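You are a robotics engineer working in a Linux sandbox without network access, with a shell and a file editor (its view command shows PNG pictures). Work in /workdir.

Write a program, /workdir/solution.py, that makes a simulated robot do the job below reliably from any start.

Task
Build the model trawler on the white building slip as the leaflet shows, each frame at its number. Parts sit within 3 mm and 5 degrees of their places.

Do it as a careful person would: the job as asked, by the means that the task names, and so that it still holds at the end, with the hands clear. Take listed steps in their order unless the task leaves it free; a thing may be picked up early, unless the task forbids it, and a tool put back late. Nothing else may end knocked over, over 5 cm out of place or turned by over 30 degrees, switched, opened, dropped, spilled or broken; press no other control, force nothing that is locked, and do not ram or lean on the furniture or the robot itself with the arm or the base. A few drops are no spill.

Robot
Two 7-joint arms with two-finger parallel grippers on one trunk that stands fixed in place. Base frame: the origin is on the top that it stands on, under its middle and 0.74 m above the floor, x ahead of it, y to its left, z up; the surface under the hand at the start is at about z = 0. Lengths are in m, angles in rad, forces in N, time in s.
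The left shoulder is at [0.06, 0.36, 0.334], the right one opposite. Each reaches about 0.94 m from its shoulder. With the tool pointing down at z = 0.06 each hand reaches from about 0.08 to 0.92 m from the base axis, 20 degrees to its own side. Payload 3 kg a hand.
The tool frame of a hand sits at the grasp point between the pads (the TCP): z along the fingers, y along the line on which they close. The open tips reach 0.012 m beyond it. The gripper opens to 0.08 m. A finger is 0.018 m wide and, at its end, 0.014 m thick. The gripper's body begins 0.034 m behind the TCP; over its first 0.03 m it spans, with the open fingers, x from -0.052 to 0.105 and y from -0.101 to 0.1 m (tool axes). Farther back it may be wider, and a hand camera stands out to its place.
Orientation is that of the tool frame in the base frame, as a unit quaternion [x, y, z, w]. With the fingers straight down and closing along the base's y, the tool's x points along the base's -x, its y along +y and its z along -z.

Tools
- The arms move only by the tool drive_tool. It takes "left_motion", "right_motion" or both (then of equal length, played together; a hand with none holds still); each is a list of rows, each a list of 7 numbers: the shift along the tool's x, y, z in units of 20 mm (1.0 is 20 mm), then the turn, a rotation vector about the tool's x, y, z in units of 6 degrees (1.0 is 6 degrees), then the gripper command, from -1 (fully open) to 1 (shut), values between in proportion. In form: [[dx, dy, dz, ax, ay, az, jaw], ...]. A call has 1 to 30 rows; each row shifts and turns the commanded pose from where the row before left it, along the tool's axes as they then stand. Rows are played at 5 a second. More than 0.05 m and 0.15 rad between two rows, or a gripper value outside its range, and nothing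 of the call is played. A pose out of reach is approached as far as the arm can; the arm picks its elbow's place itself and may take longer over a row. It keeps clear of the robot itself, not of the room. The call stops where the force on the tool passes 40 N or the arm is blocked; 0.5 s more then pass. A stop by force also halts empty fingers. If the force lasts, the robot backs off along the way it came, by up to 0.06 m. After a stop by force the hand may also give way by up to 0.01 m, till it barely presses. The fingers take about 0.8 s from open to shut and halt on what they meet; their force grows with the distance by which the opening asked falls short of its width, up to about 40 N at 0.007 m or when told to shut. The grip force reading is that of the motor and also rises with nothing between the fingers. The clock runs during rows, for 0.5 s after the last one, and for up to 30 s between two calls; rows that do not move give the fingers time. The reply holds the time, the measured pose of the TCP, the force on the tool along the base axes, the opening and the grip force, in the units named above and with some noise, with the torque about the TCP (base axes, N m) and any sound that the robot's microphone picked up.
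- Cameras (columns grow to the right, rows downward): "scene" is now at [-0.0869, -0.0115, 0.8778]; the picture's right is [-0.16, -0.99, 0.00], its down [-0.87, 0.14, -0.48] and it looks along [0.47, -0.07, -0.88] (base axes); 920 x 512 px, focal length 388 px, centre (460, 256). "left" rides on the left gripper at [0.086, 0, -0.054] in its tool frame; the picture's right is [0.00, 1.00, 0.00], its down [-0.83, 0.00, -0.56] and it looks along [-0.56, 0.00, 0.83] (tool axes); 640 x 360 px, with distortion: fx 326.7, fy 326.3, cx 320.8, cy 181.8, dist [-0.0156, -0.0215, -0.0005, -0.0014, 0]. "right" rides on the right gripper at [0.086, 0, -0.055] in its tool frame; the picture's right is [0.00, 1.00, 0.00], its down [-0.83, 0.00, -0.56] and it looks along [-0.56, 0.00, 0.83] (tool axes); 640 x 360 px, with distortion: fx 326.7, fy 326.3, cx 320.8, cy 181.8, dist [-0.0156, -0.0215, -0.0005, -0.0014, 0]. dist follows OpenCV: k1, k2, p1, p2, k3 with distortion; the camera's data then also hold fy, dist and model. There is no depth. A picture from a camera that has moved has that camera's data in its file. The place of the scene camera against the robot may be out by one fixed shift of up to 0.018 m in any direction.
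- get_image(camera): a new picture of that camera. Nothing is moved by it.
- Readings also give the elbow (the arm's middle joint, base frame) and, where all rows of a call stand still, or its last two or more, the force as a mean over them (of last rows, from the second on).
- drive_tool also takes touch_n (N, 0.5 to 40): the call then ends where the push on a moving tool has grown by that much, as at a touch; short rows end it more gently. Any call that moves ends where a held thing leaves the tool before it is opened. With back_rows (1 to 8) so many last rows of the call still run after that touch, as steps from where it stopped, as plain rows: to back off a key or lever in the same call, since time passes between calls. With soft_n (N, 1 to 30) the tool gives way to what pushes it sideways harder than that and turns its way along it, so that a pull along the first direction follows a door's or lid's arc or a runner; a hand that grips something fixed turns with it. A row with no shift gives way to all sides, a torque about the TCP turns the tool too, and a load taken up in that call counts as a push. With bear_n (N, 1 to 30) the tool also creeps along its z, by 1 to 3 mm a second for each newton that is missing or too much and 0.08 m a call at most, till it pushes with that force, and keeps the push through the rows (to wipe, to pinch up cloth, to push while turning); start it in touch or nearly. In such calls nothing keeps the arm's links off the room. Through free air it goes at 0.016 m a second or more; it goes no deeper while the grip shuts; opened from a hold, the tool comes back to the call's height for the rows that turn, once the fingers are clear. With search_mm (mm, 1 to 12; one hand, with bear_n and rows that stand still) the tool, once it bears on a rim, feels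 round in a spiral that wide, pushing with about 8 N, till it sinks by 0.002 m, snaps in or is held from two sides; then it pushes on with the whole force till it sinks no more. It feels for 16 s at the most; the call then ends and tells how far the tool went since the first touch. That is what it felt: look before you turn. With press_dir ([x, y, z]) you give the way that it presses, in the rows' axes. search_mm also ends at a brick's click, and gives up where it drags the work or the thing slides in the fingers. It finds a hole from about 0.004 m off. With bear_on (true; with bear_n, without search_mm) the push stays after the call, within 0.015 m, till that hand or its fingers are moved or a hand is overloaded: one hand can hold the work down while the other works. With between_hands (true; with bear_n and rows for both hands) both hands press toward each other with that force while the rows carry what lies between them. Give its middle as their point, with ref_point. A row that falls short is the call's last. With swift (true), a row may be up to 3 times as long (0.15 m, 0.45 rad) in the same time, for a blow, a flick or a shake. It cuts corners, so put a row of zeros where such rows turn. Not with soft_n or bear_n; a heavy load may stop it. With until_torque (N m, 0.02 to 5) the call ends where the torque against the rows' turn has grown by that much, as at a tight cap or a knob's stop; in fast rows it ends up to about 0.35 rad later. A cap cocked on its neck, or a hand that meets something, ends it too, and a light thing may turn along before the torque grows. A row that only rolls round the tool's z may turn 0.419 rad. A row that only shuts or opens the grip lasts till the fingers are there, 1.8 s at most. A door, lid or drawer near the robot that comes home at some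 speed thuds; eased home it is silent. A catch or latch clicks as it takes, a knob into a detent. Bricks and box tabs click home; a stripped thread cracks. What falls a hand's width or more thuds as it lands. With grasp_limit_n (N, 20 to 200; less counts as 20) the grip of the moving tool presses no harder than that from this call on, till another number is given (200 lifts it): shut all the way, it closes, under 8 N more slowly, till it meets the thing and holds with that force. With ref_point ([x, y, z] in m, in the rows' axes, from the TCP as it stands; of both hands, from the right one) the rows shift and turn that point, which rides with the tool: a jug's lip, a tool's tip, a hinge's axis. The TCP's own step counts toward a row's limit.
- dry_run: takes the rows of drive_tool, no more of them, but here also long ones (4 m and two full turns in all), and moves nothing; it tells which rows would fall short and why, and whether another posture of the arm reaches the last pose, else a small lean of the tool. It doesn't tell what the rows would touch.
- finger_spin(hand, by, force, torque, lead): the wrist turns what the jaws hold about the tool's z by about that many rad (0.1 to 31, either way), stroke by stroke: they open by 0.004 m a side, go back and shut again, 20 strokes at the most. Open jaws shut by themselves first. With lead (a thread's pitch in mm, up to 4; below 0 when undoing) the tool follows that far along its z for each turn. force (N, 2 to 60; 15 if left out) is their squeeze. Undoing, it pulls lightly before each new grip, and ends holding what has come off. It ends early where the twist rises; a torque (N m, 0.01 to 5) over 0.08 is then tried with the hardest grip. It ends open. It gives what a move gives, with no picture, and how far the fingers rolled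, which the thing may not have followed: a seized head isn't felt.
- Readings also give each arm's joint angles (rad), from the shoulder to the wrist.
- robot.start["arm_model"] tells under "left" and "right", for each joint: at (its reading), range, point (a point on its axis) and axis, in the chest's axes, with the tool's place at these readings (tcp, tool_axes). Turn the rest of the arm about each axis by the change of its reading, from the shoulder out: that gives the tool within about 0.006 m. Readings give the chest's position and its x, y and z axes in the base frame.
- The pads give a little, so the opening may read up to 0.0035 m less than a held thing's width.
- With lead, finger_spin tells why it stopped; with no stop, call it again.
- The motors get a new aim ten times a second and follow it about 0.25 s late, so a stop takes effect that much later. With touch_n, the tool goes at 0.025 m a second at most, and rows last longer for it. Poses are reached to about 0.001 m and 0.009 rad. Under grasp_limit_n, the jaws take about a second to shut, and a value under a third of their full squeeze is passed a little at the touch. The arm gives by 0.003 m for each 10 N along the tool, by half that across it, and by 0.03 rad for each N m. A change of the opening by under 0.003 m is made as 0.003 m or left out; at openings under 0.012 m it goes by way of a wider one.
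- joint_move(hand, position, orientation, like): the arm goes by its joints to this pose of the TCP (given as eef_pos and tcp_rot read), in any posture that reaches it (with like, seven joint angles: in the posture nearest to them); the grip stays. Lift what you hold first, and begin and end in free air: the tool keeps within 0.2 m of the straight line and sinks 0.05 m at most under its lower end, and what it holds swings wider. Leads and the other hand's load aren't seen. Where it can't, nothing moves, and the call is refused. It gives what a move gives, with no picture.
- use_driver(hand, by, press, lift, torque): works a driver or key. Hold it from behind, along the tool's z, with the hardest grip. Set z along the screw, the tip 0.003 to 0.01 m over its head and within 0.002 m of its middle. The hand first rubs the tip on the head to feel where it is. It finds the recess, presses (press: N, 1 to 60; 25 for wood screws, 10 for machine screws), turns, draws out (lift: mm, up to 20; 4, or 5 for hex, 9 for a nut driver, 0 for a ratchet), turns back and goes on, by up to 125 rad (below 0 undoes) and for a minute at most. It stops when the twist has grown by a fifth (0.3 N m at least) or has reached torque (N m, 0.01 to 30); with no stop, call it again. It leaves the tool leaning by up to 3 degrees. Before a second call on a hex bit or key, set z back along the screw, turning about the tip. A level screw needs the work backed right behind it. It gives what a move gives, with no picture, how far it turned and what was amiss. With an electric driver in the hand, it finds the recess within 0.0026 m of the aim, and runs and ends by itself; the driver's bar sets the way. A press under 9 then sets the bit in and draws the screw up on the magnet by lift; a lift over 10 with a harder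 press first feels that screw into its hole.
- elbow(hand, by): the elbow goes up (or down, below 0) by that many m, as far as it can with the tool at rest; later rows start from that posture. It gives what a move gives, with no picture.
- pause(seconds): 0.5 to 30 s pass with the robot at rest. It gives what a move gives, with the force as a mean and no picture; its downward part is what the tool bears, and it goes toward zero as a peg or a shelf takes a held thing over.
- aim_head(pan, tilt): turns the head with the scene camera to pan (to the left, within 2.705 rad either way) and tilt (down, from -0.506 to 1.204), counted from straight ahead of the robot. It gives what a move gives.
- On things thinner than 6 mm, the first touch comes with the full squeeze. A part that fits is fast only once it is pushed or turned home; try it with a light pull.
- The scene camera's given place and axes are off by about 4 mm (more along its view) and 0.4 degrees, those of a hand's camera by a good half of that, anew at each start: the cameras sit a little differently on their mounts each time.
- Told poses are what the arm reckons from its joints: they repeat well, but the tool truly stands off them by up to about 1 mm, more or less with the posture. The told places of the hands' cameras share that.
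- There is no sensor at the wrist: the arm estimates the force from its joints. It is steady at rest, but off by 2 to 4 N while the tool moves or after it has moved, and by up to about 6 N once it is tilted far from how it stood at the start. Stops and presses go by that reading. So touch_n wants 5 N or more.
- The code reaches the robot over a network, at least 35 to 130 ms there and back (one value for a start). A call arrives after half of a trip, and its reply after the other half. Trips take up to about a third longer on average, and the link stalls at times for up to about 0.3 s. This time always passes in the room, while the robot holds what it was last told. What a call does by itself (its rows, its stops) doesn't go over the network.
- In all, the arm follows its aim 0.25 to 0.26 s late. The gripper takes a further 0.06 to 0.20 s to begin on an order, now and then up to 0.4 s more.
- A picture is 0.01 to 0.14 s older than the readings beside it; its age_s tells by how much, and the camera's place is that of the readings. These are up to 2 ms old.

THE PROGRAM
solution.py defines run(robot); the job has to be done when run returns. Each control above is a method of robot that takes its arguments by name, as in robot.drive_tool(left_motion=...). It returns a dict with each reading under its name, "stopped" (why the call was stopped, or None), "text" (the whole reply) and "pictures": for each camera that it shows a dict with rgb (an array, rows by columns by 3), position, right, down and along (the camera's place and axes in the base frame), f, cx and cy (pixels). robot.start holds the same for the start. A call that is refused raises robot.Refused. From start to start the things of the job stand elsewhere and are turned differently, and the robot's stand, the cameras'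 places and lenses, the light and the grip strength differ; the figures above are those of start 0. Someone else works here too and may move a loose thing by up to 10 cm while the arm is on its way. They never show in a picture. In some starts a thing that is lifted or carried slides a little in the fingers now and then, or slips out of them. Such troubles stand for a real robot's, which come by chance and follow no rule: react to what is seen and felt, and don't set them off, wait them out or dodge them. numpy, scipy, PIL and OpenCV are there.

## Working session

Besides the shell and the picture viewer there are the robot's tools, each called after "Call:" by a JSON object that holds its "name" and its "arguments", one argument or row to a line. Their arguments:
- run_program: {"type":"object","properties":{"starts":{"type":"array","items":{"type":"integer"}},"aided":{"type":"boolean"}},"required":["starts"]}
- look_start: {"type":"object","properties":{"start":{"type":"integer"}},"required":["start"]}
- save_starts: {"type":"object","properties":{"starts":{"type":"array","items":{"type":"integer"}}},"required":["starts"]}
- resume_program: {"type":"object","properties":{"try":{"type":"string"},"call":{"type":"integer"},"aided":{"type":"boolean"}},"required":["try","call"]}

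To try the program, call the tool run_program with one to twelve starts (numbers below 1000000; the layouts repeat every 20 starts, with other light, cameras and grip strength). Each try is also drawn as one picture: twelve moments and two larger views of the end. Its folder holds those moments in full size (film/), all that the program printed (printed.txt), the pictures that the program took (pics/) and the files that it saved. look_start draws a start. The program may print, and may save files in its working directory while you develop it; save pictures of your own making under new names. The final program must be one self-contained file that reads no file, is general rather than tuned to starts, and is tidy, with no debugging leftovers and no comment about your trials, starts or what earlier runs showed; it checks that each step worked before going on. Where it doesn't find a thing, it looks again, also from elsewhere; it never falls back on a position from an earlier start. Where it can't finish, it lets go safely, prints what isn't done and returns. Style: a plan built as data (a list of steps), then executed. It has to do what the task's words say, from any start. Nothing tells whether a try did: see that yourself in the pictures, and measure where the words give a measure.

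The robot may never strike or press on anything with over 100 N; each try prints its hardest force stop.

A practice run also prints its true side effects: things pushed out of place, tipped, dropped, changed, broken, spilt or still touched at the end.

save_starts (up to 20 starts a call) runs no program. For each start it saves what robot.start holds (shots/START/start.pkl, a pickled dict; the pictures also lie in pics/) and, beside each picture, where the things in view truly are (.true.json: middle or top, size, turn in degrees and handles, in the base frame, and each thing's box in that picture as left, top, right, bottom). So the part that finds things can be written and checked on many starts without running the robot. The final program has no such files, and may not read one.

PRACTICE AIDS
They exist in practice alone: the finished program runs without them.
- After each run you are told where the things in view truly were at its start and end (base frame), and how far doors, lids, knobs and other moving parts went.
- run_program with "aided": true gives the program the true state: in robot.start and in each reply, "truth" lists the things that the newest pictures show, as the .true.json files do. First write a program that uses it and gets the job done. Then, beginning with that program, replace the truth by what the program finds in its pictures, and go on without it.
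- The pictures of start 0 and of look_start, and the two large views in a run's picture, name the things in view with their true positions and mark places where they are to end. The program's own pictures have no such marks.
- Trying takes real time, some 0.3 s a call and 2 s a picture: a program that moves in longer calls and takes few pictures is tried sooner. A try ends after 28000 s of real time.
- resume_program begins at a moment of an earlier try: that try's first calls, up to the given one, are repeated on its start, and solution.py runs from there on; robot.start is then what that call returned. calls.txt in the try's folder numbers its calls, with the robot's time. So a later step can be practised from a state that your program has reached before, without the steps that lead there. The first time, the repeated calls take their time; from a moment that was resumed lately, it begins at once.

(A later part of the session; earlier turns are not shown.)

```bash
cd /workdir/dev/src; cat 80_work.py 90_plan.py
```

```text
# ------------------------------------------------------- picking and placing

# Sideways offsets at which a part is offered to its seat, in rings around the aim.
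OFFERS = [(0, 0)] + circle(0, 0, 0.7, 6) + circle(0, 0, 1.4, 10) + circle(0, 0, 2.1, 16)
MOST_LEAN = 0.75    # keeps the topmost parts within 2 mm of their places


def close_on(hand, part, grasp):
    """Shuts the fingers on the part, which squares itself to them."""
    opening = hand.asked
    hand.squeeze(grasp.width)
    for _ in range(2):
        if hand.opening > grasp.width + 0.7:    # it is wedged aslant
            hand.grip(min(hand.opening + 5, opening))
            hand.squeeze(grasp.width)
    if not max(grasp.width - 4.5, 2) < hand.opening < grasp.width + 2:
        hand.grip(opening)
        raise Trouble(f"the fingers did not close on the {part.name} as planned")
    miss = inv(hand.pose) @ part.pose @ grasp.tool
    squared = nudge(np.r_[miss[:3, 3], rotvec(miss[:3, :3])] * (1, 0, 1, 0, 1, 0))
    hand.hold(part, squared @ inv(grasp.tool), grasp.width)


def reach_for(site, hand, part, approach, opening, grounded):
    """Brings the fingers to a pose in the part's axes, after making sure from right above that it is still there."""
    points = np.vstack([gripper_points(opening), finger_points(hand.opening)])
    try:
        site.travel(hand, hovering(site, lead_in(part.pose @ approach), points, 15))
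    finally:
        part.sure = False
    hand.grip(opening)
    seen = fit_one(part.shape, part.pose, [hand.snap()], site.things(part), (2, 2, 0.3, 0.3, 0.3, 2))
    if not seen.sound or part.off(seen.pose) > 5:
        raise Trouble(f"the {part.name} is not where it was")
    part.pose, part.tried = seen.pose, (*part.tried, approach)
    tool = part.pose @ approach
    if not hand.glide((lead_in(tool), 5), (tool, 4), touch=7) and gap(hand.pose, tool)[0] > 2:
        raise Trouble(f"the fingers met something on their way to the {part.name}")
    if grounded:
        hand.glide((shifted(tool, -5 * EZ), 0.6), touch=5)
        hand.glide((shifted(hand.aim, 0.5 * EZ), 1))


def push(site, part):
    """Pushes a part that cannot be picked up where it lies, and finds it again."""
    hand, tool, shift = plan_push(site, part)
    reach_for(site, hand, part, inv(part.pose) @ tool, 0, True)
    start = hand.aim
    hand.glide((shifted(start, shift + 3 * unit(shift) + 0.5 * EZ), 3), touch=7)
    moved = (hand.pose - start)[:3, 3] * (1, 1, 0)
    hand.glide((shifted(hand.aim, 2 * EZ - 2 * unit(shift)), 3))
    part.pose = shifted(part.pose, moved - 3 * unit(shift))
    site.locate(part)


def pick_up(site, part, pushes=3):
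    """Lifts the part, after pushing it free if need be."""
    plan = plan_pick(site, part)
    if plan:
        hand, grasp, opening = plan
        reach_for(site, hand, part, grasp.approach, opening, grasp.grounded)
        close_on(hand, part, grasp)
        hand.glide((hovering(site, hand.aim, hand.points), 8))
    elif pushes:
        push(site, part)
        pick_up(site, part, pushes - 1)
    else:
        raise Blocked(f"the {part.name} does not come free")


def pads(hand):
    """Axes between the pads: x level, y the closing axis, z downward."""
    closing = hand.pose[:3, 1]
    level = unit(np.cross(closing, 0.01 * hand.pose[:3, 2] - EZ))
    return pose(hand.pose[:3, 3], np.c_[level, closing, np.cross(level, closing)])


def after_slides(hand, slides):
    """Poses of the held part after slides between the pads: sideways, downward and by an angle."""
    aside, sunk, turn = np.array(list(slides), float).T[..., None]
    return pads(hand) @ poses(aside * EX + sunk * EZ, from_rotvec(turn * EY)) @ inv(pads(hand)) @ hand.load.pose


def around_load(site, hand):
    return site.things(hand.load) + [Thing(BODY, hand.pose), *fingers_at(hand.pose, hand.opening)]


def fit_load(site, hand, views, starts, spread=(0.7, 1, 0.7, 0.2, 0.7, 0.2)):
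    """The best fit of the held part from any of the given poses."""
    fits = [fit([Thing(hand.load.shape, T)], views, around_load(site, hand), pads(hand), spread) for T in starts]
    best, start = max(zip(fits, starts), key=lambda pair: pair[0].merit)
    return replace(best, pose=best.pose @ inv(pads(hand)) @ start)


def sits_as_gripped(site, hand, view):
    """Whether the hand's own view shows the part where it should be in the fingers."""
    kept = fit_load(site, hand, [view], [hand.load.pose])
    starts = after_slides(hand, itertools.product([0], (0, 6), either_way(0, 9, 20)))
    slid = fit_load(site, hand, [view], starts, (0.7, 1, 3, 0.2, 4, 0.2))
    if not kept.sound or slid.merit > kept.merit + 0.06 and hand.load.off(slid.pose) > 3:
        return False
    hand.hold(hand.load, shifted(hand.held, kept.change[1] * EY), hand.width)
    return True


def measure_load(site, hand, views):
    """Finds from both cameras' views how the part sits in the fingers; tells whether they show it."""
    part = hand.load
    guesses = after_slides(hand, RNG.normal((0, 4, 0), (9, 7, 45), (6000, 3)))
    scores = sum(Evidence(view, part.shape, around_load(site, hand)).blur(2).score(guesses) for view in views)
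    starts = [*after_slides(hand, [(0, 0, 0), (0, 7, 0)]), *distinct(part.shape, guesses, scores, 5, 8)[0]]
    kept = fit_load(site, hand, views, [part.pose])
    slid = fit_load(site, hand, views, starts, (3, 0.7, 3, 1, 4, 1))
    if slid.merit > max(kept.merit + 0.04, 0.33) and part.off(slid.pose) > 2:
        hand.hold(part, inv(hand.pose) @ slid.pose, hand.width)
    return max(kept.merit, slid.merit) > 0.33


def inspect_load(site, hand):
    """Lets the other hand look at the held part from the side; tells whether it saw the hull, too."""
    part = hand.load
    closing = math.degrees(math.atan2(hand.pose[1, 1], hand.pose[0, 1]))
    site.in_doubt = True
    for angles in (either_way(0, 30, 150, 180), either_way(55, 125)):
        target = (apply(part.pose, part.shape.middle) + hand.pose[:3, 3]) / 2 - 10 * EZ
        views = [site.look(target, 280, [closing + angle for angle in angles], -25, [hand.other]), hand.snap()]
        site.follow_board(views)
        if measure_load(site, hand, views):
            return site.measure_hull(views, part.onto)
        site.travel(hand, shifted(hand.aim, 35 * EZ))
    raise Trouble(f"the {part.name} cannot be made out in the fingers")


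def insert(site, hand, patience):
    """Lowers the held part into its seat by feel; tells whether the hand got there."""
    part, axes = hand.load, site.hull[:3, :3]
    home = site.hull @ part.seat @ inv(hand.held)

    def above(height, x=0.0, y=0.0):
        return shifted(home, axes @ (x, y, height))

    def offset():
        return (hand.pose - home)[:3, 3] @ axes

    def is_in():
        return offset()[2] < min(0.4 * part.entry, 8)

    hand.glide((above(part.entry + 10), 8), (above(part.entry + 5), 3), touch=6)
    for k, (x, y) in enumerate(OFFERS[:3 if part.sturdy else patience]):
        if k:
            hand.glide((shifted(hand.aim, 2 * axes[:, 2]), 3), (above(offset()[2] + 2, x, y), 3))
        hand.glide((above(-1.5, x, y), 3), touch=6)
        if part.sturdy and not is_in():
            hand.feel_around(1.5 + k, -axes[:, 2])
        elif offset()[2] < -1.2:
            hand.glide((above(-7, x, y), 1), touch=5)
        if is_in():
            along, _, height = offset()
            hand.hold(part, inv(above(height - np.clip(height, -1, 1), along)) @ site.hull @ part.seat, hand.width)
            return True
    return False


def let_go(site, hand, opening):
    """Stands the hull upright by the held part, opens the fingers and draws them away."""
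    part = hand.load
    site.move_hull(site.upright)
    hand.glide((shifted(site.hull @ part.seat @ inv(hand.held), 0.3 * EZ), 1.5))
    hand.load, part.pose, part.placed = None, site.hull @ part.seat, True
    hand.grip(opening)
    hand.glide((shifted(hand.aim, 12 * EZ), 4), (hovering(site, hand.aim, hand.points, 35), 10))


def present(site):
    """Brings the held part above its seat, in the other hand if need be; returns the opening for letting go there."""
    for _ in range(3):
        hand = site.holder
        opening = plan_put(site, hand)
        if opening:
            site.travel(hand, hovering(site, site.hull @ hand.load.seat @ inv(hand.held), hand.points))
            return opening
        hand_over(site, hand)
    raise Trouble(f"neither hand gets a good hold of the {site.holder.load.name}")


def seat(site, part):
    """Carries the held part to the hull, seats it and lets go; returns a view of it."""
    for attempt, patience in enumerate((17, 17, 33)):
        opening, view = present(site), site.holder.snap()
        if attempt or not (sits_as_gripped(site, site.holder, view) and site.measure_hull([view], part.onto)):
            seen = inspect_load(site, site.holder)
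            opening = present(site)
            if not (site.measure_hull([site.holder.snap()], part.onto) or seen):
                raise Trouble("the slip is not where it was")
        hand = site.holder
        if insert(site, hand, patience):
            let_go(site, hand, opening)
            return hand.snap()
        hand.glide((shifted(hand.aim, (part.entry + 3) * site.hull[:3, 2]), 5))
    raise Trouble(f"the {part.name} does not go into its seat")


def hand_over(site, giver):
    """Passes the held part to the other hand, which takes it so that it can be seated."""
    part, taker = giver.load, giver.other
    hold = Grasp(inv(giver.held), giver.width, 0)
    plans = plan_handovers(site, part, [hold], np.array([[0 if hand is giver else np.inf] for hand in site.hands]))
    if not plans:
        raise Trouble(f"the {part.name} has to be laid down and taken anew")
    _, _, grasp, place = plans[0]
    site.travel(giver, place @ hold.tool)
    taker.grip(WIDE_OPEN)
    site.travel(taker, part.pose @ grasp.tool @ STAND_OFF)
    waiting = taker.aim
    try:
        if not measure_load(site, giver, [giver.snap(), taker.snap()]):
            raise Trouble(f"the {part.name} does not sit in the fingers as it should")
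        tool = part.pose @ grasp.tool
        taker.grip(grasp.width + RELAY_SPARE)
        if not taker.glide((tool @ pose((0, 0, -45)), 5), (tool, 4), touch=9):
            raise Trouble(f"the fingers met something on their way to the {part.name}")
        close_on(taker, part, grasp)
    except Trouble:
        taker.glide((waiting, 8))
        raise
    giver.load = None
    giver.grip(min(hold.width + 12, WIDE_OPEN))
    giver.glide((giver.aim @ STAND_OFF, 8))


def set_down(site):
    """Lays what a hand holds on a free spot of the board."""
    hand = site.holder
    if not hand:
        return
    part, tool = hand.load, plan_rest(site, hand)
    site.travel(hand, hovering(site, tool, hand.points))
    hand.glide((shifted(tool, 20 * EZ), 5), (shifted(tool, -6 * EZ), 2), touch=6)
    hand.load, part.sure = None, False
    hand.grip(min(hand.width + 16, WIDE_OPEN))
    hand.rise_clear(site.airspace())


def is_seated(site, part, views):
    site.measure_hull(views, part.onto)
    seen = fit_one(part.shape, part.pose, views, site.things(part), (1.5, 1.5, 1.5, 2, 2, 2))
    return seen.sound and part.is_at(seen.pose)


def confirm(site, part):
    """Makes sure from two sides that the part sits in its place."""
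    if not is_seated(site, part, site.look_around(apply(part.pose, part.shape.middle), 180, ignoring=site.built)):
        part.placed = part.sure = False
        raise Trouble(f"the {part.name} does not sit in its place")


def right_hull(site):
    """Pinches the wheelhouse and takes it a little past upright, since the hull follows with some play."""
    handle = site.wheelhouse
    grasps = [grasp for grasp in handle.grasps if abs(grasp.tool[1, 1]) > 0.99]
    costs, openings = access(site, handle, handle.pose, grasps, PUT_SPARES[1:3])
    for h, i in cheapest(costs + [grasp.cost for grasp in grasps]):
        hand, grasp = site.hands[h], grasps[i]
        site.travel(hand, hovering(site, handle.pose @ grasp.tool, hand.points, 40))
        hand.grip(openings[i])
        if hand.glide((handle.pose @ grasp.tool, 4), touch=7):
            hand.squeeze(grasp.width)
            site.overshoot = site.overshoot / 2 - math.copysign(0.7, site.lean)
            site.move_hull(site.upright)
            hand.glide((site.hull @ pose(R=rot(EX, site.overshoot)) @ handle.seat @ grasp.tool, 1))
            hand.grip(grasp.width + 4, openings[i])
        hand.glide((hovering(site, hand.aim, hand.points, 40), 8))


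def view_upright(site):
    """Views of the boat from three sides, once the keel stands upright in its slot."""
    for _ in range(4):
        views = site.look_around(apply(site.hull, (0, 0, SHEER)), 240, 3, ignoring=site.built)
        site.measure_hull(views)
        if abs(site.lean) < MOST_LEAN or not site.wheelhouse.placed:
            return views
        right_hull(site)
    raise Trouble("the hull keeps leaning")


def install(site, part):
    set_down(site)
    if site.in_doubt:
        site.check_board()
    if site.wheelhouse.placed and abs(site.lean) > 2 * MOST_LEAN:
        view_upright(site)
    if not part.sure:
        site.locate(part)
        part.placed = part.is_at(site.hull @ part.seat)
    if not part.placed:
        pick_up(site, part)
        if not is_seated(site, part, [seat(site, part)]) or "stringer" in part.name:
            confirm(site, part)


def inspect_boat(site):
    """Checks that the hull stands upright and that the parts on its decks are in place, and mends what is not."""
    on_deck = [part for part in site.parts if part.onto]
    for part in on_deck:
        if not part.placed:
            install(site, part)
    views = view_upright(site)
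    for part in on_deck:
        if not is_seated(site, part, views):
            confirm(site, part)


# ---------------------------------------------------------------- the plan

@dataclass
class Step:
    stage: int  # steps of one stage may be done in any order
    title: str
    action: object
    arguments: tuple = ()
    tries: int = 3


def find_missing(site):
    for part in site.parts:
        if not part.sure:
            site.locate(part)


def clear_hands(site):
    set_down(site)
    for hand in sorted(site.hands, key=lambda h: h.at_home):
        site.park(hand)


def make_plan(site):
    plan = [Step(0, "survey the table", Site.survey), Step(1, "find all parts", find_missing)]
    for stage, parts in enumerate(site.kit, 2):
        plan += [Step(stage, f"seat the {part.name}", install, (part,), 12) for part in parts]
    return plan + [Step(plan[-1].stage + 1, "inspect the boat", inspect_boat, tries=6)]


def carry_out(site, plan):
    """Works through the steps till one runs out of tries; returns those that are not done."""
    plan = list(plan)
    while plan and plan[0].tries:
        step = plan.pop(0)
        step.tries -= 1
        try:
            step.action(site, *step.arguments)
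        except Trouble as trouble:
            print(f"{step.title}: {trouble}")
            site.in_doubt = True
            peers = sum(other.stage == step.stage for other in plan)
            plan.insert(peers if isinstance(trouble, Blocked) else 0, step)
    return plan


def run(robot):
    site = Site(robot)
    undone = carry_out(site, make_plan(site))
    undone += carry_out(site, [Step(0, "take the hands away", clear_hands)])
    print("Not done: " + "; ".join(step.title for step in undone) if undone else "The trawler is built.")
```

```bash
cd /workdir/dev; cat src/75_choice.py; cat build.sh debug.py sl.sh
```

```text
# --------------------------------------------------------- choosing a grasp

# How much wider than the part the fingers open, the margin that they then keep from things, and the cost of that.
PICK_SPARES = ((26, 3, 0), (18, 2, 0.3), (12, 1, 0.6), (8, 0, 0.9), (4, -1, 3))
PUT_SPARES = ((40, 6, 0), (24, 3, 0), (16, 2, 0), (12, 1, 0.3), (9, 0, 0.6), (3.5, -1, 1.5))


def finger_room(relief, way, width, spares, slack=0):
    """The cost of tightness along a way of tool poses, and the widest opening for which the gripper has room there."""
    body = np.vstack(apply_each(way, BODY_POINTS))
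    if way[0, 2, 2] < 0 and relief.room(body, 2) >= 3:
        for spare, margin, cost in spares:
            opening = min(width + spare, WIDE_OPEN)
            if relief.room(apply_each(way, finger_points(opening)), margin).min() > 0.5 - slack:
                return cost + 0.6 * (relief.room(body, 12) < 8) + 0.8 * (relief.room(body, 6) < 3), opening
    return np.inf, 0


def lead_in(tool, by=25):
    """The pose from which the fingers come down to a grasp, along their pads."""
    return shifted(tool, by * unit(EZ - tool[2, 1] * tool[:3, 1]))


def clears_part(part, grasp, opening):
    """Whether the gripper gets to the grasp, and shuts there, without meeting the part elsewhere."""
    tool, skin = part.pose @ grasp.approach, part.shape.skin
    way = [tool, lead_in(tool, 12)] + [shifted(lead_in(tool), rise * EZ) for rise in (0, 15, 35)]
    return (room_by_gripper(apply(inv(grasp.tool), skin), grasp.width + 2) > 0
            and all(room_by_gripper(apply(inv(T) @ part.pose, skin), min(opening, WIDE_OPEN)) > 1 for T in way))


def hold_room(relief, part, grasp):
    """Like finger_room for a fallen part, under which the fingers may reach; the relief is that of all else."""
    tool, slack = part.pose @ grasp.approach, 1.5 * grasp.grounded
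    if relief.room(apply(tool, finger_points(grasp.width + 2)), -1) < -slack:
        return np.inf, 0
    spares = (spare for spare in PICK_SPARES if clears_part(part, grasp, grasp.width + spare[0]))
    return finger_room(relief, np.array([tool, lead_in(tool)]), grasp.width, spares, slack)


def rise_over(relief, tools, points):
    """How far the points (tool axes) have to rise from each tool pose to be free to travel."""
    return np.maximum(HEADROOM + 2 - relief.room(apply_each(tools, points), 12), 20)


def hovering(site, tool, points, least=0.0):
    """The tool pose raised till the points (tool axes) are free to travel."""
    return shifted(tool, max(rise_over(site.airspace(), tool[None], points)[0], least) * EZ)


def reach_cost(hand, relief, tools, starts, wanted):
    """The arm's strain at each wanted tool pose and at the pose from which it goes there."""
    costs = np.full(len(tools), np.inf)
    if wanted.any():
        first, strain = hand.arm.solve(starts[wanted])
        second, more = hand.arm.solve(tools[wanted], first)
        for postures in (first, second):
            reached, _, joints = hand.arm.forward(postures)
            strain[relief.room_for_arm(reached, joints).min(0) < 5] = np.inf
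        costs[wanted] = strain + more
    return costs


def access(site, part, at, grasps, spares):
    """The cost of each grasp for each hand with the part at that pose, and the openings that have room there."""
    relief, others, air = site.relief(part, extra=[Thing(part.shape, at)]), site.relief(part), site.airspace(part)
    tools = at @ np.reshape([grasp.approach for grasp in grasps], (-1, 4, 4))
    rooms = [finger_room(relief, tool[None], grasp.width, spares) if grasp.askew is None
             else hold_room(others, part, grasp) for grasp, tool in zip(grasps, tools)]
    costs, openings = np.reshape(rooms, (-1, 2)).T
    rises = np.maximum(rise_over(air, tools, finger_points(30)), rise_over(air, at[None], part.shape.outline))
    starts = shifted(tools, rises[:, None] * EZ)
    return costs + [reach_cost(hand, relief, tools, starts, np.isfinite(costs)) for hand in site.hands], openings


def pick_costs(site, part, grasps):
    """The cost of picking the part up by hand and grasp, and the openings; a grasp costs more each time it is tried."""
    costs, openings = access(site, part, part.pose, grasps, PICK_SPARES)
    costs += [grasp.cost + 0.7 * sum((np.abs(grasp.approach - T) < (0.3, 0.3, 0.3, 10)).all() for T in part.tried)
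              for grasp in grasps]
    return costs + [[0.4 * hand.at_home] for hand in site.hands], openings


def put_costs(site, part, grasps):
    """The cost of seating the part by hand, way round and grasp, and the openings for letting go."""
    ways = [replace(grasp, tool=pose(R=rot(EZ, angle)) @ grasp.tool) for angle in part.twins for grasp in grasps]
    costs, openings = access(site, part, site.hull @ part.seat, ways, PUT_SPARES)
    if part.onto:   # held across the hull, a part that slides in the fingers cannot tip it
        costs += [0.8 * abs(way.tool[0, 1]) for way in ways]
    return costs.reshape(2, len(part.twins), -1), openings.reshape(len(part.twins), -1)


def is_covered(site, part):
    """Whether another part reaches over this one, so that it would be lifted along."""
    own, others = (Relief(things).grown[0] for things in ([part], set(site.things(part)) & set(site.parts)))
    return cv2.erode(np.uint8((own > 0) & (others > own + 2)), np.ones((3, 3))).any()


def plan_pick(site, part):
    """Hand, grasp and opening for picking the part up: to seat it, else to hand it over, else to lay it elsewhere."""
    if is_covered(site, part):
        return None
    costs, openings = pick_costs(site, part, part.grasps)
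    for h, i in cheapest(costs + put_costs(site, part, part.grasps)[0].min(1)):
        return site.hands[h], part.grasps[i], openings[i]
    for grasps in (part.grasps + holds(part), holds(part, SKEWS)):
        costs, openings = pick_costs(site, part, grasps)
        for h, i, *_ in plan_handovers(site, part, grasps, costs) or cheapest(costs):
            return site.hands[h], grasps[i], openings[i]
    return None


def can_sweep(relief, points, shifts, margin, least_room):
    """Whether the points have room all the way to each of a row of shifts."""
    return np.minimum.accumulate(relief.room(points + shifts[:, None], margin)) > least_room


def open_holds(site, part):
    """The gripper's points at the plainest holds that a hand could take if the part lay free."""
    grasps = [g for g in holds(part, depths=DEPTHS[:1], tilts=(0, 12, 25, 40)) if clears_part(part, g, g.width + 12)]
    tools = part.pose @ np.reshape([grasp.tool for grasp in grasps], (-1, 4, 4))
    strain = np.min([reach_cost(hand, site.relief(), tools, tools, tools[:, 2, 2] < 0) for hand in site.hands], 0)
    return [np.vstack([apply(tool, BODY_POINTS) - 4.5 * EZ, apply(tool, finger_points(grasp.width + 8)[::2])])
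            for grasp, tool in itertools.compress(zip(grasps, tools), strain < np.inf)]


def push_lines(site, part):
    """Rows of shifts along which the part can slide, about square to its sides, with how much each would free it."""
    relief, grippers = site.relief(part), open_holds(site, part)
    skin, rim = apply(part.pose, part.shape.skin), apply(part.pose, part.shape.outline[::2])
    loose = skin[relief.room(skin[:, None], -1) > -2]
    axes = [unit(axis * (1, 1, 0)) for axis in part.pose[:3, :3].T if abs(axis[2]) < 0.8]
    for axis, sign, turn in itertools.product(axes, (1, -1), either_way(0, 3, 8, 16, 30)):
        shifts = np.arange(0, 121, 2.5)[:, None] * (rot(EZ, turn) @ axis) * sign
        lengths, moved = np.linalg.norm(shifts, axis=1), rim + shifts[:, None]
        choices = (lengths > 3) * sum(relief.room(points + shifts[:, None], margin) > -1.5
                                      for points in grippers for margin in (0, 4))
        crowding = sum((relief.heights(moved, margin) > rim[:, 2].min() + 5).mean(1) for margin in (5, 15, 30))
        overhang = (relief.heights(moved) < BOARD_TOP / 2).mean(1)
        costs = 8 / (4 + choices) + crowding + overhang + lengths / (400 - 7 * abs(turn))
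        yield shifts, (costs[0] - gaussian_filter1d(costs, 1.5)) * (lengths > 3) * can_sweep(relief, loose, shifts, -1, -2.5)


def behind(relief, part, shifts):
    """Tool poses from which the shut fingers push the part low down, towards its balance."""
    own, gripper, way = Relief([part]), gripper_points(0), unit(shifts[-1])
    balance, skin = apply(part.pose, part.shape.balance), apply(part.pose, part.shape.skin)
    lane = skin[np.abs((skin - balance) @ np.cross(way, EZ)) < 10]
    rear = lane[lane @ way < (lane @ way).min() + 6]
    start = (balance + ((rear[0] - balance) @ way - 70) * way) * (1, 1, 0) + rear[:, 2].min() * EZ
    for yaw, pitch in itertools.product(range(0, 360, 15), (0, 20, 35, -15)):
        points = gripper @ tool_down(yaw, pitch).T
        place = start - points[:, 2].min() * EZ
        place += shifts[max(can_sweep(own, place + points[::2], shifts, 2, -0.1).sum() - 1, 0)]
        rise = max(-relief.room(place + points, 2), 0)
        if rise < np.ptp(rear[:, 2]) - 2:
            yield pose(place + (rise + 0.7) * EZ, tool_down(yaw, pitch))


def plan_push(site, part):
    """Hand, tool pose and shift for pushing the part to where it lies freer."""
    relief, gripper, options = site.relief(part), gripper_points(0), []
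    for shifts, gains in push_lines(site, part):
        for tool in behind(relief, part, shifts) if gains.max() > 0.1 else []:
            within_reach = gains * can_sweep(relief, apply(tool, gripper), shifts, 2, 0)
            if within_reach.max() > 0.1:
                edgeways = 1 - np.abs(unit(shifts[-1]) @ tool[:3, :2]).max()
                options.append((edgeways - within_reach.max(), tool, shifts[within_reach.argmax()]))
    if options:
        costs, tools, shifts = map(np.array, zip(*options))
        starts = shifted(tools, rise_over(site.airspace(), tools, gripper)[:, None] * EZ)
        for h, i in cheapest(costs + [reach_cost(hand, relief, tools, starts, costs < np.inf) for hand in site.hands]):
            return site.hands[h], tools[i], shifts[i]
    raise Blocked(f"no hand can get at the {part.name}")


def plan_put(site, hand):
    """Settles which way round the held part goes in; returns the opening for letting go, or None if it cannot."""
    part = hand.load
    costs, openings = put_costs(site, part, [Grasp(inv(hand.held), hand.width, 0)])
    for twin, _ in cheapest(costs[site.hands.index(hand)]):
        hand.hold(part, hand.held @ pose(R=rot(EZ, -part.twins[twin])), hand.width)
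        return openings[twin, 0]
    return None


MEETING = np.array([380.0, 0, 270])
STAND_OFF = pose((0, 0, -65))   # from where a hand reaches for a part that the other one holds
RELAY_SPARE = 20.0


def room_between(holds, grasps):
    """How far two grippers on one part stay apart, for each hold of the giver and each grasp of the taker."""
    def one_way(these, those):
        clouds = np.array([apply(g.tool, gripper_points(g.width + RELAY_SPARE)) for g in those], np.float32)
        return np.array([room_by_gripper(apply(inv(g.tool), clouds), g.width) for g in these])

    return np.minimum(one_way(holds, grasps), one_way(grasps, holds).T)


def plan_meeting(site, giver, hold, grasp):
    """The pose of the part at which the two hands meet most easily, and the strain there."""
    relief = site.airspace()
    mine, yours = hold.tool[:3, 2], grasp.tool[:3, 2]
    across = turn_onto(unit(yours - mine), giver.side * EY)
    R = np.array([rot(EZ, yaw) @ rot(EX, bank) @ rot(EY, roll) @ across
                  for yaw in (0, -30, 30) for bank in (0, -15, 15) for roll in range(0, 360, 20)])
    places = poses(MEETING - R @ (hold.tool + grasp.tool)[:3, 3] / 2, R)
    costs = np.where((R @ (mine + yours))[:, 2] < 0.1, 0, np.inf)
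    for hand, tools in ((giver, places @ hold.tool), (giver.other, places @ grasp.tool)):
        costs += reach_cost(hand, relief, tools, tools @ STAND_OFF, np.isfinite(costs))
    return places[costs.argmin()], costs.min()


def plan_handovers(site, part, holds, hold_costs):
    """Handovers, the best first: the numbers of the giver and of its hold, the taker's grasp and the part's pose."""
    grasp_costs = put_costs(site, part, part.grasps)[0].min(1) + [grasp.cost for grasp in part.grasps]
    rows, columns = ([i for i, in cheapest(costs.min(0), 80)] for costs in (hold_costs, grasp_costs))
    if not rows or not columns:
        return []
    room = room_between([holds[i] for i in rows], [part.grasps[j] for j in columns])
    crowding = np.where(room > 3, 12 / np.maximum(room, 3), np.inf)
    costs, options = hold_costs[:, rows, None] + grasp_costs[::-1, None, columns] + crowding, []
    for h, i, j in cheapest(costs, 16):
        grasp = part.grasps[columns[j]]
        place, strain = plan_meeting(site, site.hands[h], holds[rows[i]], grasp)
        options.append((costs[h, i, j] + strain, (h, rows[i], grasp, place)))
    return [plan for cost, plan in sorted(options, key=lambda option: option[0]) if cost < np.inf]


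def plan_rest(site, hand):
    """The tool pose at which the held part rests on a free spot of the board, or as close over it as can be."""
    part, relief = hand.load, site.relief()
    spots = apply(site.board.pose, list(itertools.product(range(-330, 331, 30), range(-150, 151, 30), [0])))
    steady = min((rest[2] for rest in part.rests), key=lambda v: round(hand.held[2, :3] @ v, 1) - 0.5 * v[2])
    levels = [turn_onto(part.pose[:3, :3] @ steady, EZ) @ hand.pose[:3, :3], DOWN]
    tools = np.concatenate([poses(spots, rot(EZ, yaw) @ level) for level in levels for yaw in range(0, 360, 45)])
    outline = apply(hand.held, part.shape.outline[::2])
    tools[:, 2, 3] -= relief.room(apply_each(tools, np.vstack([outline, gripper_points(hand.width + 16)])), 4)
    load = apply_each(tools, outline)
    costs = (load[..., 2].min(1) - BOARD_TOP) / 3 + np.repeat((0, 2), len(tools) // 2)
    costs += np.maximum(-hand.side * tools[:, 1, 3], 0) / 150
    costs += sum(1.0 * (relief.heights(load, margin).max(1) > BOARD_TOP + 2) for margin in (5, 12, 20, 30, 45, 65))
    costs[relief.heights(load).min(1) < BOARD_TOP / 2] = np.inf
    starts = shifted(tools, rise_over(site.airspace(), tools, hand.points)[:, None] * EZ)
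    for i in cheapest(costs + reach_cost(hand, relief, tools, starts, np.isfinite(costs))):
        return tools[i]
    raise Trouble(f"there is no free spot for the {part.name}")


#!/bin/bash
# build.sh [final]
cd /workdir/dev
if [ "$1" = final ]; then cat src/*.py > ../solution.py; else (cat src/*.py debug.py; echo '_hook()'; [ -n "$1" ] && cat $1) > ../solution.py; fi
python3 -c "compile(open('/workdir/solution.py').read(),'s','exec')"; wc -l ../solution.py


# ================= development hooks (not part of the final program)
import pickle as _pk, time as _tm, sys as _sys, traceback as _tb
np.set_printoptions(precision=2,suppress=True,linewidth=200)
_D={'n':0,'calls':0,'log':None,'site':None,'truth':[],'quiet':0,'t':0}
def _log(*a):
    if _D['log'] is None: _D['log']=open('log.txt','w')
    print(f"#{_D['calls']} t{_D['t']:.0f}",*a,file=_D['log'],flush=True)
def _say(T): return f"{T[:3,3].round(1)} yaw {math.degrees(math.atan2(T[1,0],T[0,0])):.1f} tilt {math.degrees(math.acos(min(1,abs(T[2,2])))):.1f}"
def _fs(f): return f"s{f.support:.2f} m{f.match:.2f} n{f.points}"
def _wrap(owner,name,after=None,before=None):
    f=owner[name] if isinstance(owner,dict) else getattr(owner,name)
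    def g(*a,**k):
        if before: before(*a,**k)
        r=f(*a,**k)
        if after: after(r,*a,**k)
        return r
    if isinstance(owner,dict): owner[name]=g
    else: setattr(owner,name,g)
_G=globals()
def _name(shape):
    s=_D['site']
    return next((getattr(t,'name',n) for t,n in [(s.board,'board'),(s.slip,'slip'),(s.leaflet,'leaflet')]+[(p,'') for p in s.parts] if t.shape is shape),'?')
def _state(s):
    return dict(poses=[t.pose for t in (s.board,s.leaflet,s.slip)],hull=s.hull,parts=[{k:v for k,v in vars(p).items() if k in('pose','sure','placed')} for p in s.parts],
        stands=[(next(i for i,p in enumerate(s.parts) if p.stand is t.shape),t.pose) for t in s.stands],
        hands=[dict(offset=h.camera.offset,casts=h.camera.casts[:6],aim=h.aim,asked=h.asked,load=s.parts.index(h.load) if h.load else None,held=h.held,width=h.width) for h in s.hands])
def _restore(s,d):
    for t,T in zip((s.board,s.leaflet,s.slip),d['poses']): t.pose=T
    s.hull=d['hull']; s.stands=[Thing(s.parts[i].stand,T) for i,T in d['stands']]
    for p,v in zip(s.parts,d['parts']): vars(p).update(v)
    for h,v in zip(s.hands,d['hands']):
        h.camera.offset,h.camera.casts,h.aim,h.asked,h.held,h.width=v['offset'],list(v['casts']),v['aim'],v['asked'],v['held'],v['width']; h.load=None if v['load'] is None else s.parts[v['load']]
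def _snap(self):
    a=self.rig.robot.get_image(camera=self.name); _D['calls']+=1; _D['truth']=a.get('truth',[])
    why=[f.name for f in _tb.extract_stack()[:-1] if f.name not in('g','look','look_around','<listcomp>')][-1]
    p=dict(a['pictures'][self.name]); p['png']=cv2.imencode('.png',np.asarray(p.pop('rgb'),np.uint8))[1]
    _pk.dump(dict(pictures={self.name:p},truth=_D['truth'],state={k:v for k,v in self.rig.readings.items() if k not in('pictures','truth')},site=_state(_D['site']),call=_D['calls']),open(f"{_D['n']:03d}_{self.name}_{why}.pkl",'wb'))
    _log('SNAP',_D['n'],self.name,why,_truths()); _D['n']+=1
    return View(a['pictures'][self.name],self.camera,self.pose,self.opening)
def _truths():
    p=_D.get('part'); out=''
    if p is None or p.pose is None: return out
    for q in dict.fromkeys([p,_D['site'].parts[0]]):
        c=apply(q.pose,q.shape.middle); ts=[t for t in _D['truth'] if q.name.split()[0 if 'frame' in q.name or 'deck' in q.name else -1] in t['name']]
        if ts:
            t=min(ts,key=lambda t:np.linalg.norm(np.array(t['centre'])*1000-c)); out+=f" TRUE {q.name} d{(np.array(t['centre'])*1000-c).round(1)} yaw {t.get('yaw')} tilt {t.get('tilt',0)}"
    return out
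def _called(r,rig,control,**k):
    s=[l for l in rig.readings.get('text','').split('\n') if l.startswith('stops so far')]
    if s and s!=_D.get('stops'): _D['stops']=s; _log('!!TROUBLE FORCESTOP in next call',control,s[0],r)
    _D['calls']+=1; _D['t']=rig.readings['time_s']; _D['last']=control[0]+('T' if 'touch_n' in k else 'S' if 'search_mm' in k else '')
def _arr(h,goal,stopped,may): _log(' ',_D['last'],h.name[0],goal[:3,3].round(1),'err',(h.pose-goal)[:3,3].round(1),rotvec((h.pose@inv(goal))[:3,:3]).round(1),'F',h.reading('contact_force'),f'w{h.opening:.1f}',(stopped or '')[20:70])
def _fit(r,things,views,scene,frame,*a,**k):
    if not _D['quiet']: _log('  FIT',_name(things[0].shape) if len(things)==1 else 'hull',_fs(r),'d',r.change,_say(r.pose))
def _q(*a,**k): _D['quiet']=1; _D['t0']=_tm.process_time()
def _ident(r,shape,*a,**k): _D['quiet']=0; _log('IDENT',_name(shape),f"{_tm.process_time()-_D['t0']:.1f}s",' | '.join(_fs(f)+' '+_say(f.pose) for f in r[:3]))
def _step(title,site,part=None):
    _D['part']=part
    _log('=== STEP',part.name if part else title); _pk.dump(_state(site),open(f"state_{_D['calls']:03d}.pk",'wb'))
def _tr(self,*a): Exception.__init__(self,*a); _log('refused' if 'refused' in a[0] else '!!TROUBLE',*a)
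def _hook():
    Hand.snap=_snap; Trouble.__init__=_tr
    _wrap(Rig,'call',_called); _wrap(Hand,'_arrived',before=_arr); _wrap(_G,'fit',_fit); _wrap(_G,'identify',_ident,_q)
    for n in ('install','find_missing','inspect_boat','clear_hands'): _wrap(_G,n,before=lambda *a,n=n:_step(n,*a))
    _wrap(Hand,'grip',lambda r,h,*a:_log('  grip',a,f'{h.opening:.1f}',h.reading('grip_force'),'F',h.reading('contact_force')))
    _wrap(Site,'shift_of',lambda r,s,b,*a:abs(r-np.eye(4)).max()>0 and _log('>> SHIFT',_name(b.shape),(r@b.pose-b.pose)[:2,3].round(1).tolist(),round(rotvec(r[:3,:3])[2],1)))
    _wrap(Site,'__init__',lambda r,s,*a:_D.update(site=s))
    _wrap(_G,'calibrate',lambda r,c,*a:_log('CAL',c.offset[:3,3],_say(r[0]),r[1]))
    _gs=lambda g:f"at {g.tool[:3,3]} x {g.tool[:3,0]} z {g.tool[:3,2]} w {g.width} cost {g.cost:.2f} {'' if g.askew is None else 'hold skew %.0f'%gap(g.askew,g.tool)[1]} {'grounded'*g.grounded}"
    _wrap(_G,'plan_pick',lambda m,s,p:m and _log('PLAN',p.name,_say(p.pose),m[0].name,_gs(m[1]),'open',m[2]))
    _wrap(_G,'plan_push',lambda m,s,p:_log('>> PUSH',m[0].name[0],m[2].round()[:2].tolist()))
    _wrap(_G,'plan_handovers',lambda m,*a:_log('RELAY',m and (m[0][0],_gs(m[0][2]),m[0][3][:3].ravel())))
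    for n in ('insert','is_seated','sits_as_gripped','measure_load','plan_put'): _wrap(_G,n,lambda r,*a,n=n,**k:_log(n.upper(),r))
    _wrap(_G,'fit_load',lambda f,s,h,v,*a:(_D.update(quiet=0),_log('  LOAD',len(v),_fs(f),f'merit {f.merit:.2f} off {h.load.off(f.pose):.1f} d',apply(f.pose,h.load.shape.middle)-apply(h.load.pose,h.load.shape.middle),rotvec((inv(h.pose)@f.pose@inv(h.held))[:3,:3]))),_q)
    for n in ('hand_over','set_down','let_go','inspect_load','right_hull'): _wrap(_G,n,before=lambda s,*a,n=n,**k:(n!='set_down' or s.holder) and _log('>>',n))
#!/bin/bash
# short log: sl.sh run [from] [to]
tr -s ' ' < /workdir/runs/$1/log.txt | awk -v a=${2:-0} -v b=${3:-99999} '{c=substr($1,2)+0} c>=a&&c<=b' | grep -v " [jd] [lr] \|check_board\|FIT slip\|FIT hull\|RELAY\|examine" | awk '/ grip /{g=$0;next} {if(g)print g; g=""; print}' | sed 's/TRUE keel.*//; s/\[ /[/g; s/ \]/]/g' | cut -c1-${4:-170}
```

```bash
cd /workdir/runs/033_start208; tr -s ' ' < log.txt | head -50 | cut -c1-200; cat printed.txt; ls | head -30
```

```text
#1 t2 j r [ 385.5 -312.4 486.1] err [-0.3 0.3 0. ] [ 0. -0.1 0.2] F [ 1.5 -1. -0.5] w80.0 
#2 t4 j r [ 330.1 -349.9 638.9] err [-0.5 -0.5 0.1] [-0.2 0.1 0.2] F [ 1.8 -0.6 0.4] w80.0 
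#3 t6 j l [340.4 0. 283.9] err [-0.3 0.4 0. ] [-0.2 -0.1 0. ] F [ 1. 1.3 -1.2] w80.0 
#4 t6 SNAP 0 left find_slip 
#4 t6 IDENT slip 0.4s s0.83 m0.94 n700 [353.2 -2.3 26.1] yaw -89.5 tilt 0.0
#4 t6 IDENT board 0.6s s0.23 m0.82 n358 [276. -84.1 10. ] yaw 74.1 tilt 0.0 | s0.22 m0.82 n357 [275.7 -84.3 10. ] yaw -105.9 tilt 0.0 | s0.20 m0.75 n352 [343. 4.3 10. ] yaw -108.6 tilt 0.0
#4 t6 IDENT leaflet 0.3s s0.70 m0.80 n201 [540.4 -9.8 1.6] yaw 0.5 tilt 28.1 | s0.69 m0.80 n201 [540.3 -9.7 1.5] yaw 0.5 tilt 28.1 | s0.61 m0.80 n203 [541. -9.6 1.5] yaw 0.0 tilt 28.1
#5 t9 j l [328.1 -2.3 149.8] err [ 0.3 -0.4 -0. ] [-0.1 -0.1 0.1] F [ 0.9 1.2 -0.5] w80.0 
#6 t9 SNAP 1 left calibrate 
#7 t12 j l [338.2 -43.4 183.3] err [-0. 0.3 0.1] [-0.1 0.1 0.1] F [-1. 2.9 -2.4] w80.0 
#8 t12 SNAP 2 left calibrate 
#9 t14 j l [338.2 31.9 150.4] err [-0.1 0.5 0.1] [-0. 0.2 -0. ] F [ 0.6 1.6 -1.3] w80.0 
#10 t14 SNAP 3 left calibrate 
#11 t16 j l [329.1 -2.3 159.4] err [-0. -0.2 -0.3] [ 0.2 0.2 -0.1] F [-0.6 1.9 -1.3] w80.0 
#12 t16 SNAP 4 left calibrate 
#12 t16 CAL [0.25 2.4 2.46] [357.7 -1. 26.2] yaw -89.4 tilt 0.0 0.8217530567310044
#13 t19 j l [371.3 253.5 255.2] err [-0.5 0.3 -0.1] [-0.1 0. 0.1] F [ 0.5 2.2 -1.3] w80.0 
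#14 t19 SNAP 5 left survey 
#15 t22 j l [307.3 204.5 255.2] err [-0.2 0.4 -0.2] [0. 0.2 0.2] F [ 0.6 -0.1 -2.2] w80.0 
#16 t22 SNAP 6 left survey 
#17 t26 j l [330.1 350.1 638.9] err [-0.1 -0.2 0.3] [-0.1 -0.1 0.3] F [ 0.8 0.8 -1.2] w80.0 
#18 t29 j r [ 318.4 -176.2 392.5] err [ 0.1 -0.1 -0.1] [-0.2 -0. 0. ] F [ 0.6 -1.7 0. ] w80.0 
#19 t31 j r [306.7 -2.3 146.2] err [ 0.2 0.1 -0.2] [ 0. 0.2 -0.1] F [ 0.4 -0.2 -1. ] w80.0 
#20 t31 SNAP 7 right calibrate 
#21 t34 j r [338.2 38.8 183.3] err [ 0.3 -0.4 -0.4] [0.1 0. 0.1] F [ 4.3 -0.1 -1.8] w80.0 
#22 t34 SNAP 8 right calibrate 
#23 t36 j r [338.2 -36.6 150.4] err [ 0.1 -0.4 -0.1] [0. 0.2 0.2] F [-0.1 -0.9 0.2] w80.0 
#24 t36 SNAP 9 right calibrate 
#25 t38 j r [329.1 -2.3 159.4] err [-0.2 0.5 -0.3] [-0.1 -0.3 0.3] F [ 1.8 -0.6 -1.2] w80.0 
#26 t38 SNAP 10 right calibrate 
#26 t38 CAL [-1.74 -0.39 2.14] [356.5 -0.1 26.2] yaw -89.8 tilt 0.0 0.929221330870023
#27 t43 j r [ 231.4 -512.4 308. ] err [ 0.2 -0.3 0.2] [ 0. -0.2 -0. ] F [0.6 0.9 0.7] w80.0 
#28 t43 SNAP 11 right survey 
#28 t43 !!TROUBLE FORCESTOP in next call joint_move stops so far: 1, the hardest at 48 N stopped (right hand): the force on the tool passed its limit at 48 N (the readings are from after the stop); th
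#29 t44 j r [ 139.8 -574.8 403.8] err [ 72.1 42.3 -70. ] [ 0. -0.3 22.1] F [ 1.9 -0.5 0.1] w80.0 : the force on the tool passed its limit at 48 N (
#29 t44 !!TROUBLE the right hand did not arrive: stopped (right hand): the force on the tool passed its limit at 48 N (the readings are from after the stop); the commanded pose is now the measured one
#30 t50 j r [340.4 0. 283.9] err [-0.2 0.2 -0.2] [-0. 0.1 -0.2] F [ 0.9 -1.7 0.9] w80.0 
#31 t50 SNAP 12 right find_slip 
#31 t50 IDENT slip 0.4s s0.83 m0.96 n700 [356.8 -0.4 26. ] yaw -89.8 tilt 0.0
#31 t50 IDENT board 0.6s s0.61 m0.75 n288 [357.5 8.3 10. ] yaw -89.8 tilt 0.1 | s0.21 m0.78 n301 [312.5 21.8 10. ] yaw 72.8 tilt 0.0 | s0.21 m0.78 n278 [320.6 27.6 10. ] yaw -108.7 tilt 0.0
#31 t50 IDENT leaflet 0.3s s0.70 m0.80 n136 [545.3 -8.8 1.5] yaw -0.3 tilt 28.1 | s0.62 m0.81 n137 [545.2 -8.5 1.6] yaw -0.6 tilt 28.1 | s0.69 m0.80 n136 [545.2 -8.8 1.6] yaw -0.4 tilt 28.1
#32 t52 j r [331.7 -0.4 149.8] err [-0. 0.2 0.2] [-0.1 0.1 -0.2] F [ 1. -0.3 1.4] w80.0 
#33 t52 SNAP 13 right calibrate 
#34 t55 j r [341.8 40.6 183.2] err [ 0.2 -0.5 -0.2] [-0.1 0.2 0.3] F [ 2.9 -2.1 -0.6] w80.0 
#35 t55 SNAP 14 right calibrate 
#36 t57 j r [341.8 -34.7 150.3] err [-0.6 0.1 -0.6] [-0.2 0.1 0.2] F [1.7 0.4 0.1] w80.0 
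#37 t57 SNAP 15 right calibrate 
#38 t60 j r [332.7 -0.4 159.3] err [-0.4 -0.4 -0.3] [ 0.1 -0.1 0.4] F [ 2.2 -0.8 -0.1] w80.0 
#39 t60 SNAP 16 right calibrate 
#39 t60 CAL [-2.02 -0.51 2.21] [356.6 -0. 26.1] yaw -89.8 tilt 0.0 0.9147831075885458
survey the table: the right hand did not arrive: stopped (right hand): the force on the tool passed its limit at 48 N (the readings are from after the stop); the commanded pose is now the measured one
The trawler is built.
000_left_find_slip.pkl
001_left_calibrate.pkl
002_left_calibrate.pkl
003_left_calibrate.pkl
004_left_calibrate.pkl
005_left_survey.pkl
006_left_survey.pkl
007_right_calibrate.pkl
008_right_calibrate.pkl
009_right_calibrate.pkl
010_right_calibrate.pkl
011_right_survey.pkl
012_right_find_slip.pkl
013_right_calibrate.pkl
014_right_calibrate.pkl
015_right_calibrate.pkl
016_right_calibrate.pkl
017_right_survey.pkl
018_right_survey.pkl
019_left_calibrate.pkl
020_left_calibrate.pkl
021_left_calibrate.pkl
022_left_calibrate.pkl
023_left_survey.pkl
024_left_survey.pkl
025_left_check_board.pkl
026_left_check_board.pkl
027_left_reach_for.pkl
028_left_seat.pkl
029_left_seat.pkl
```

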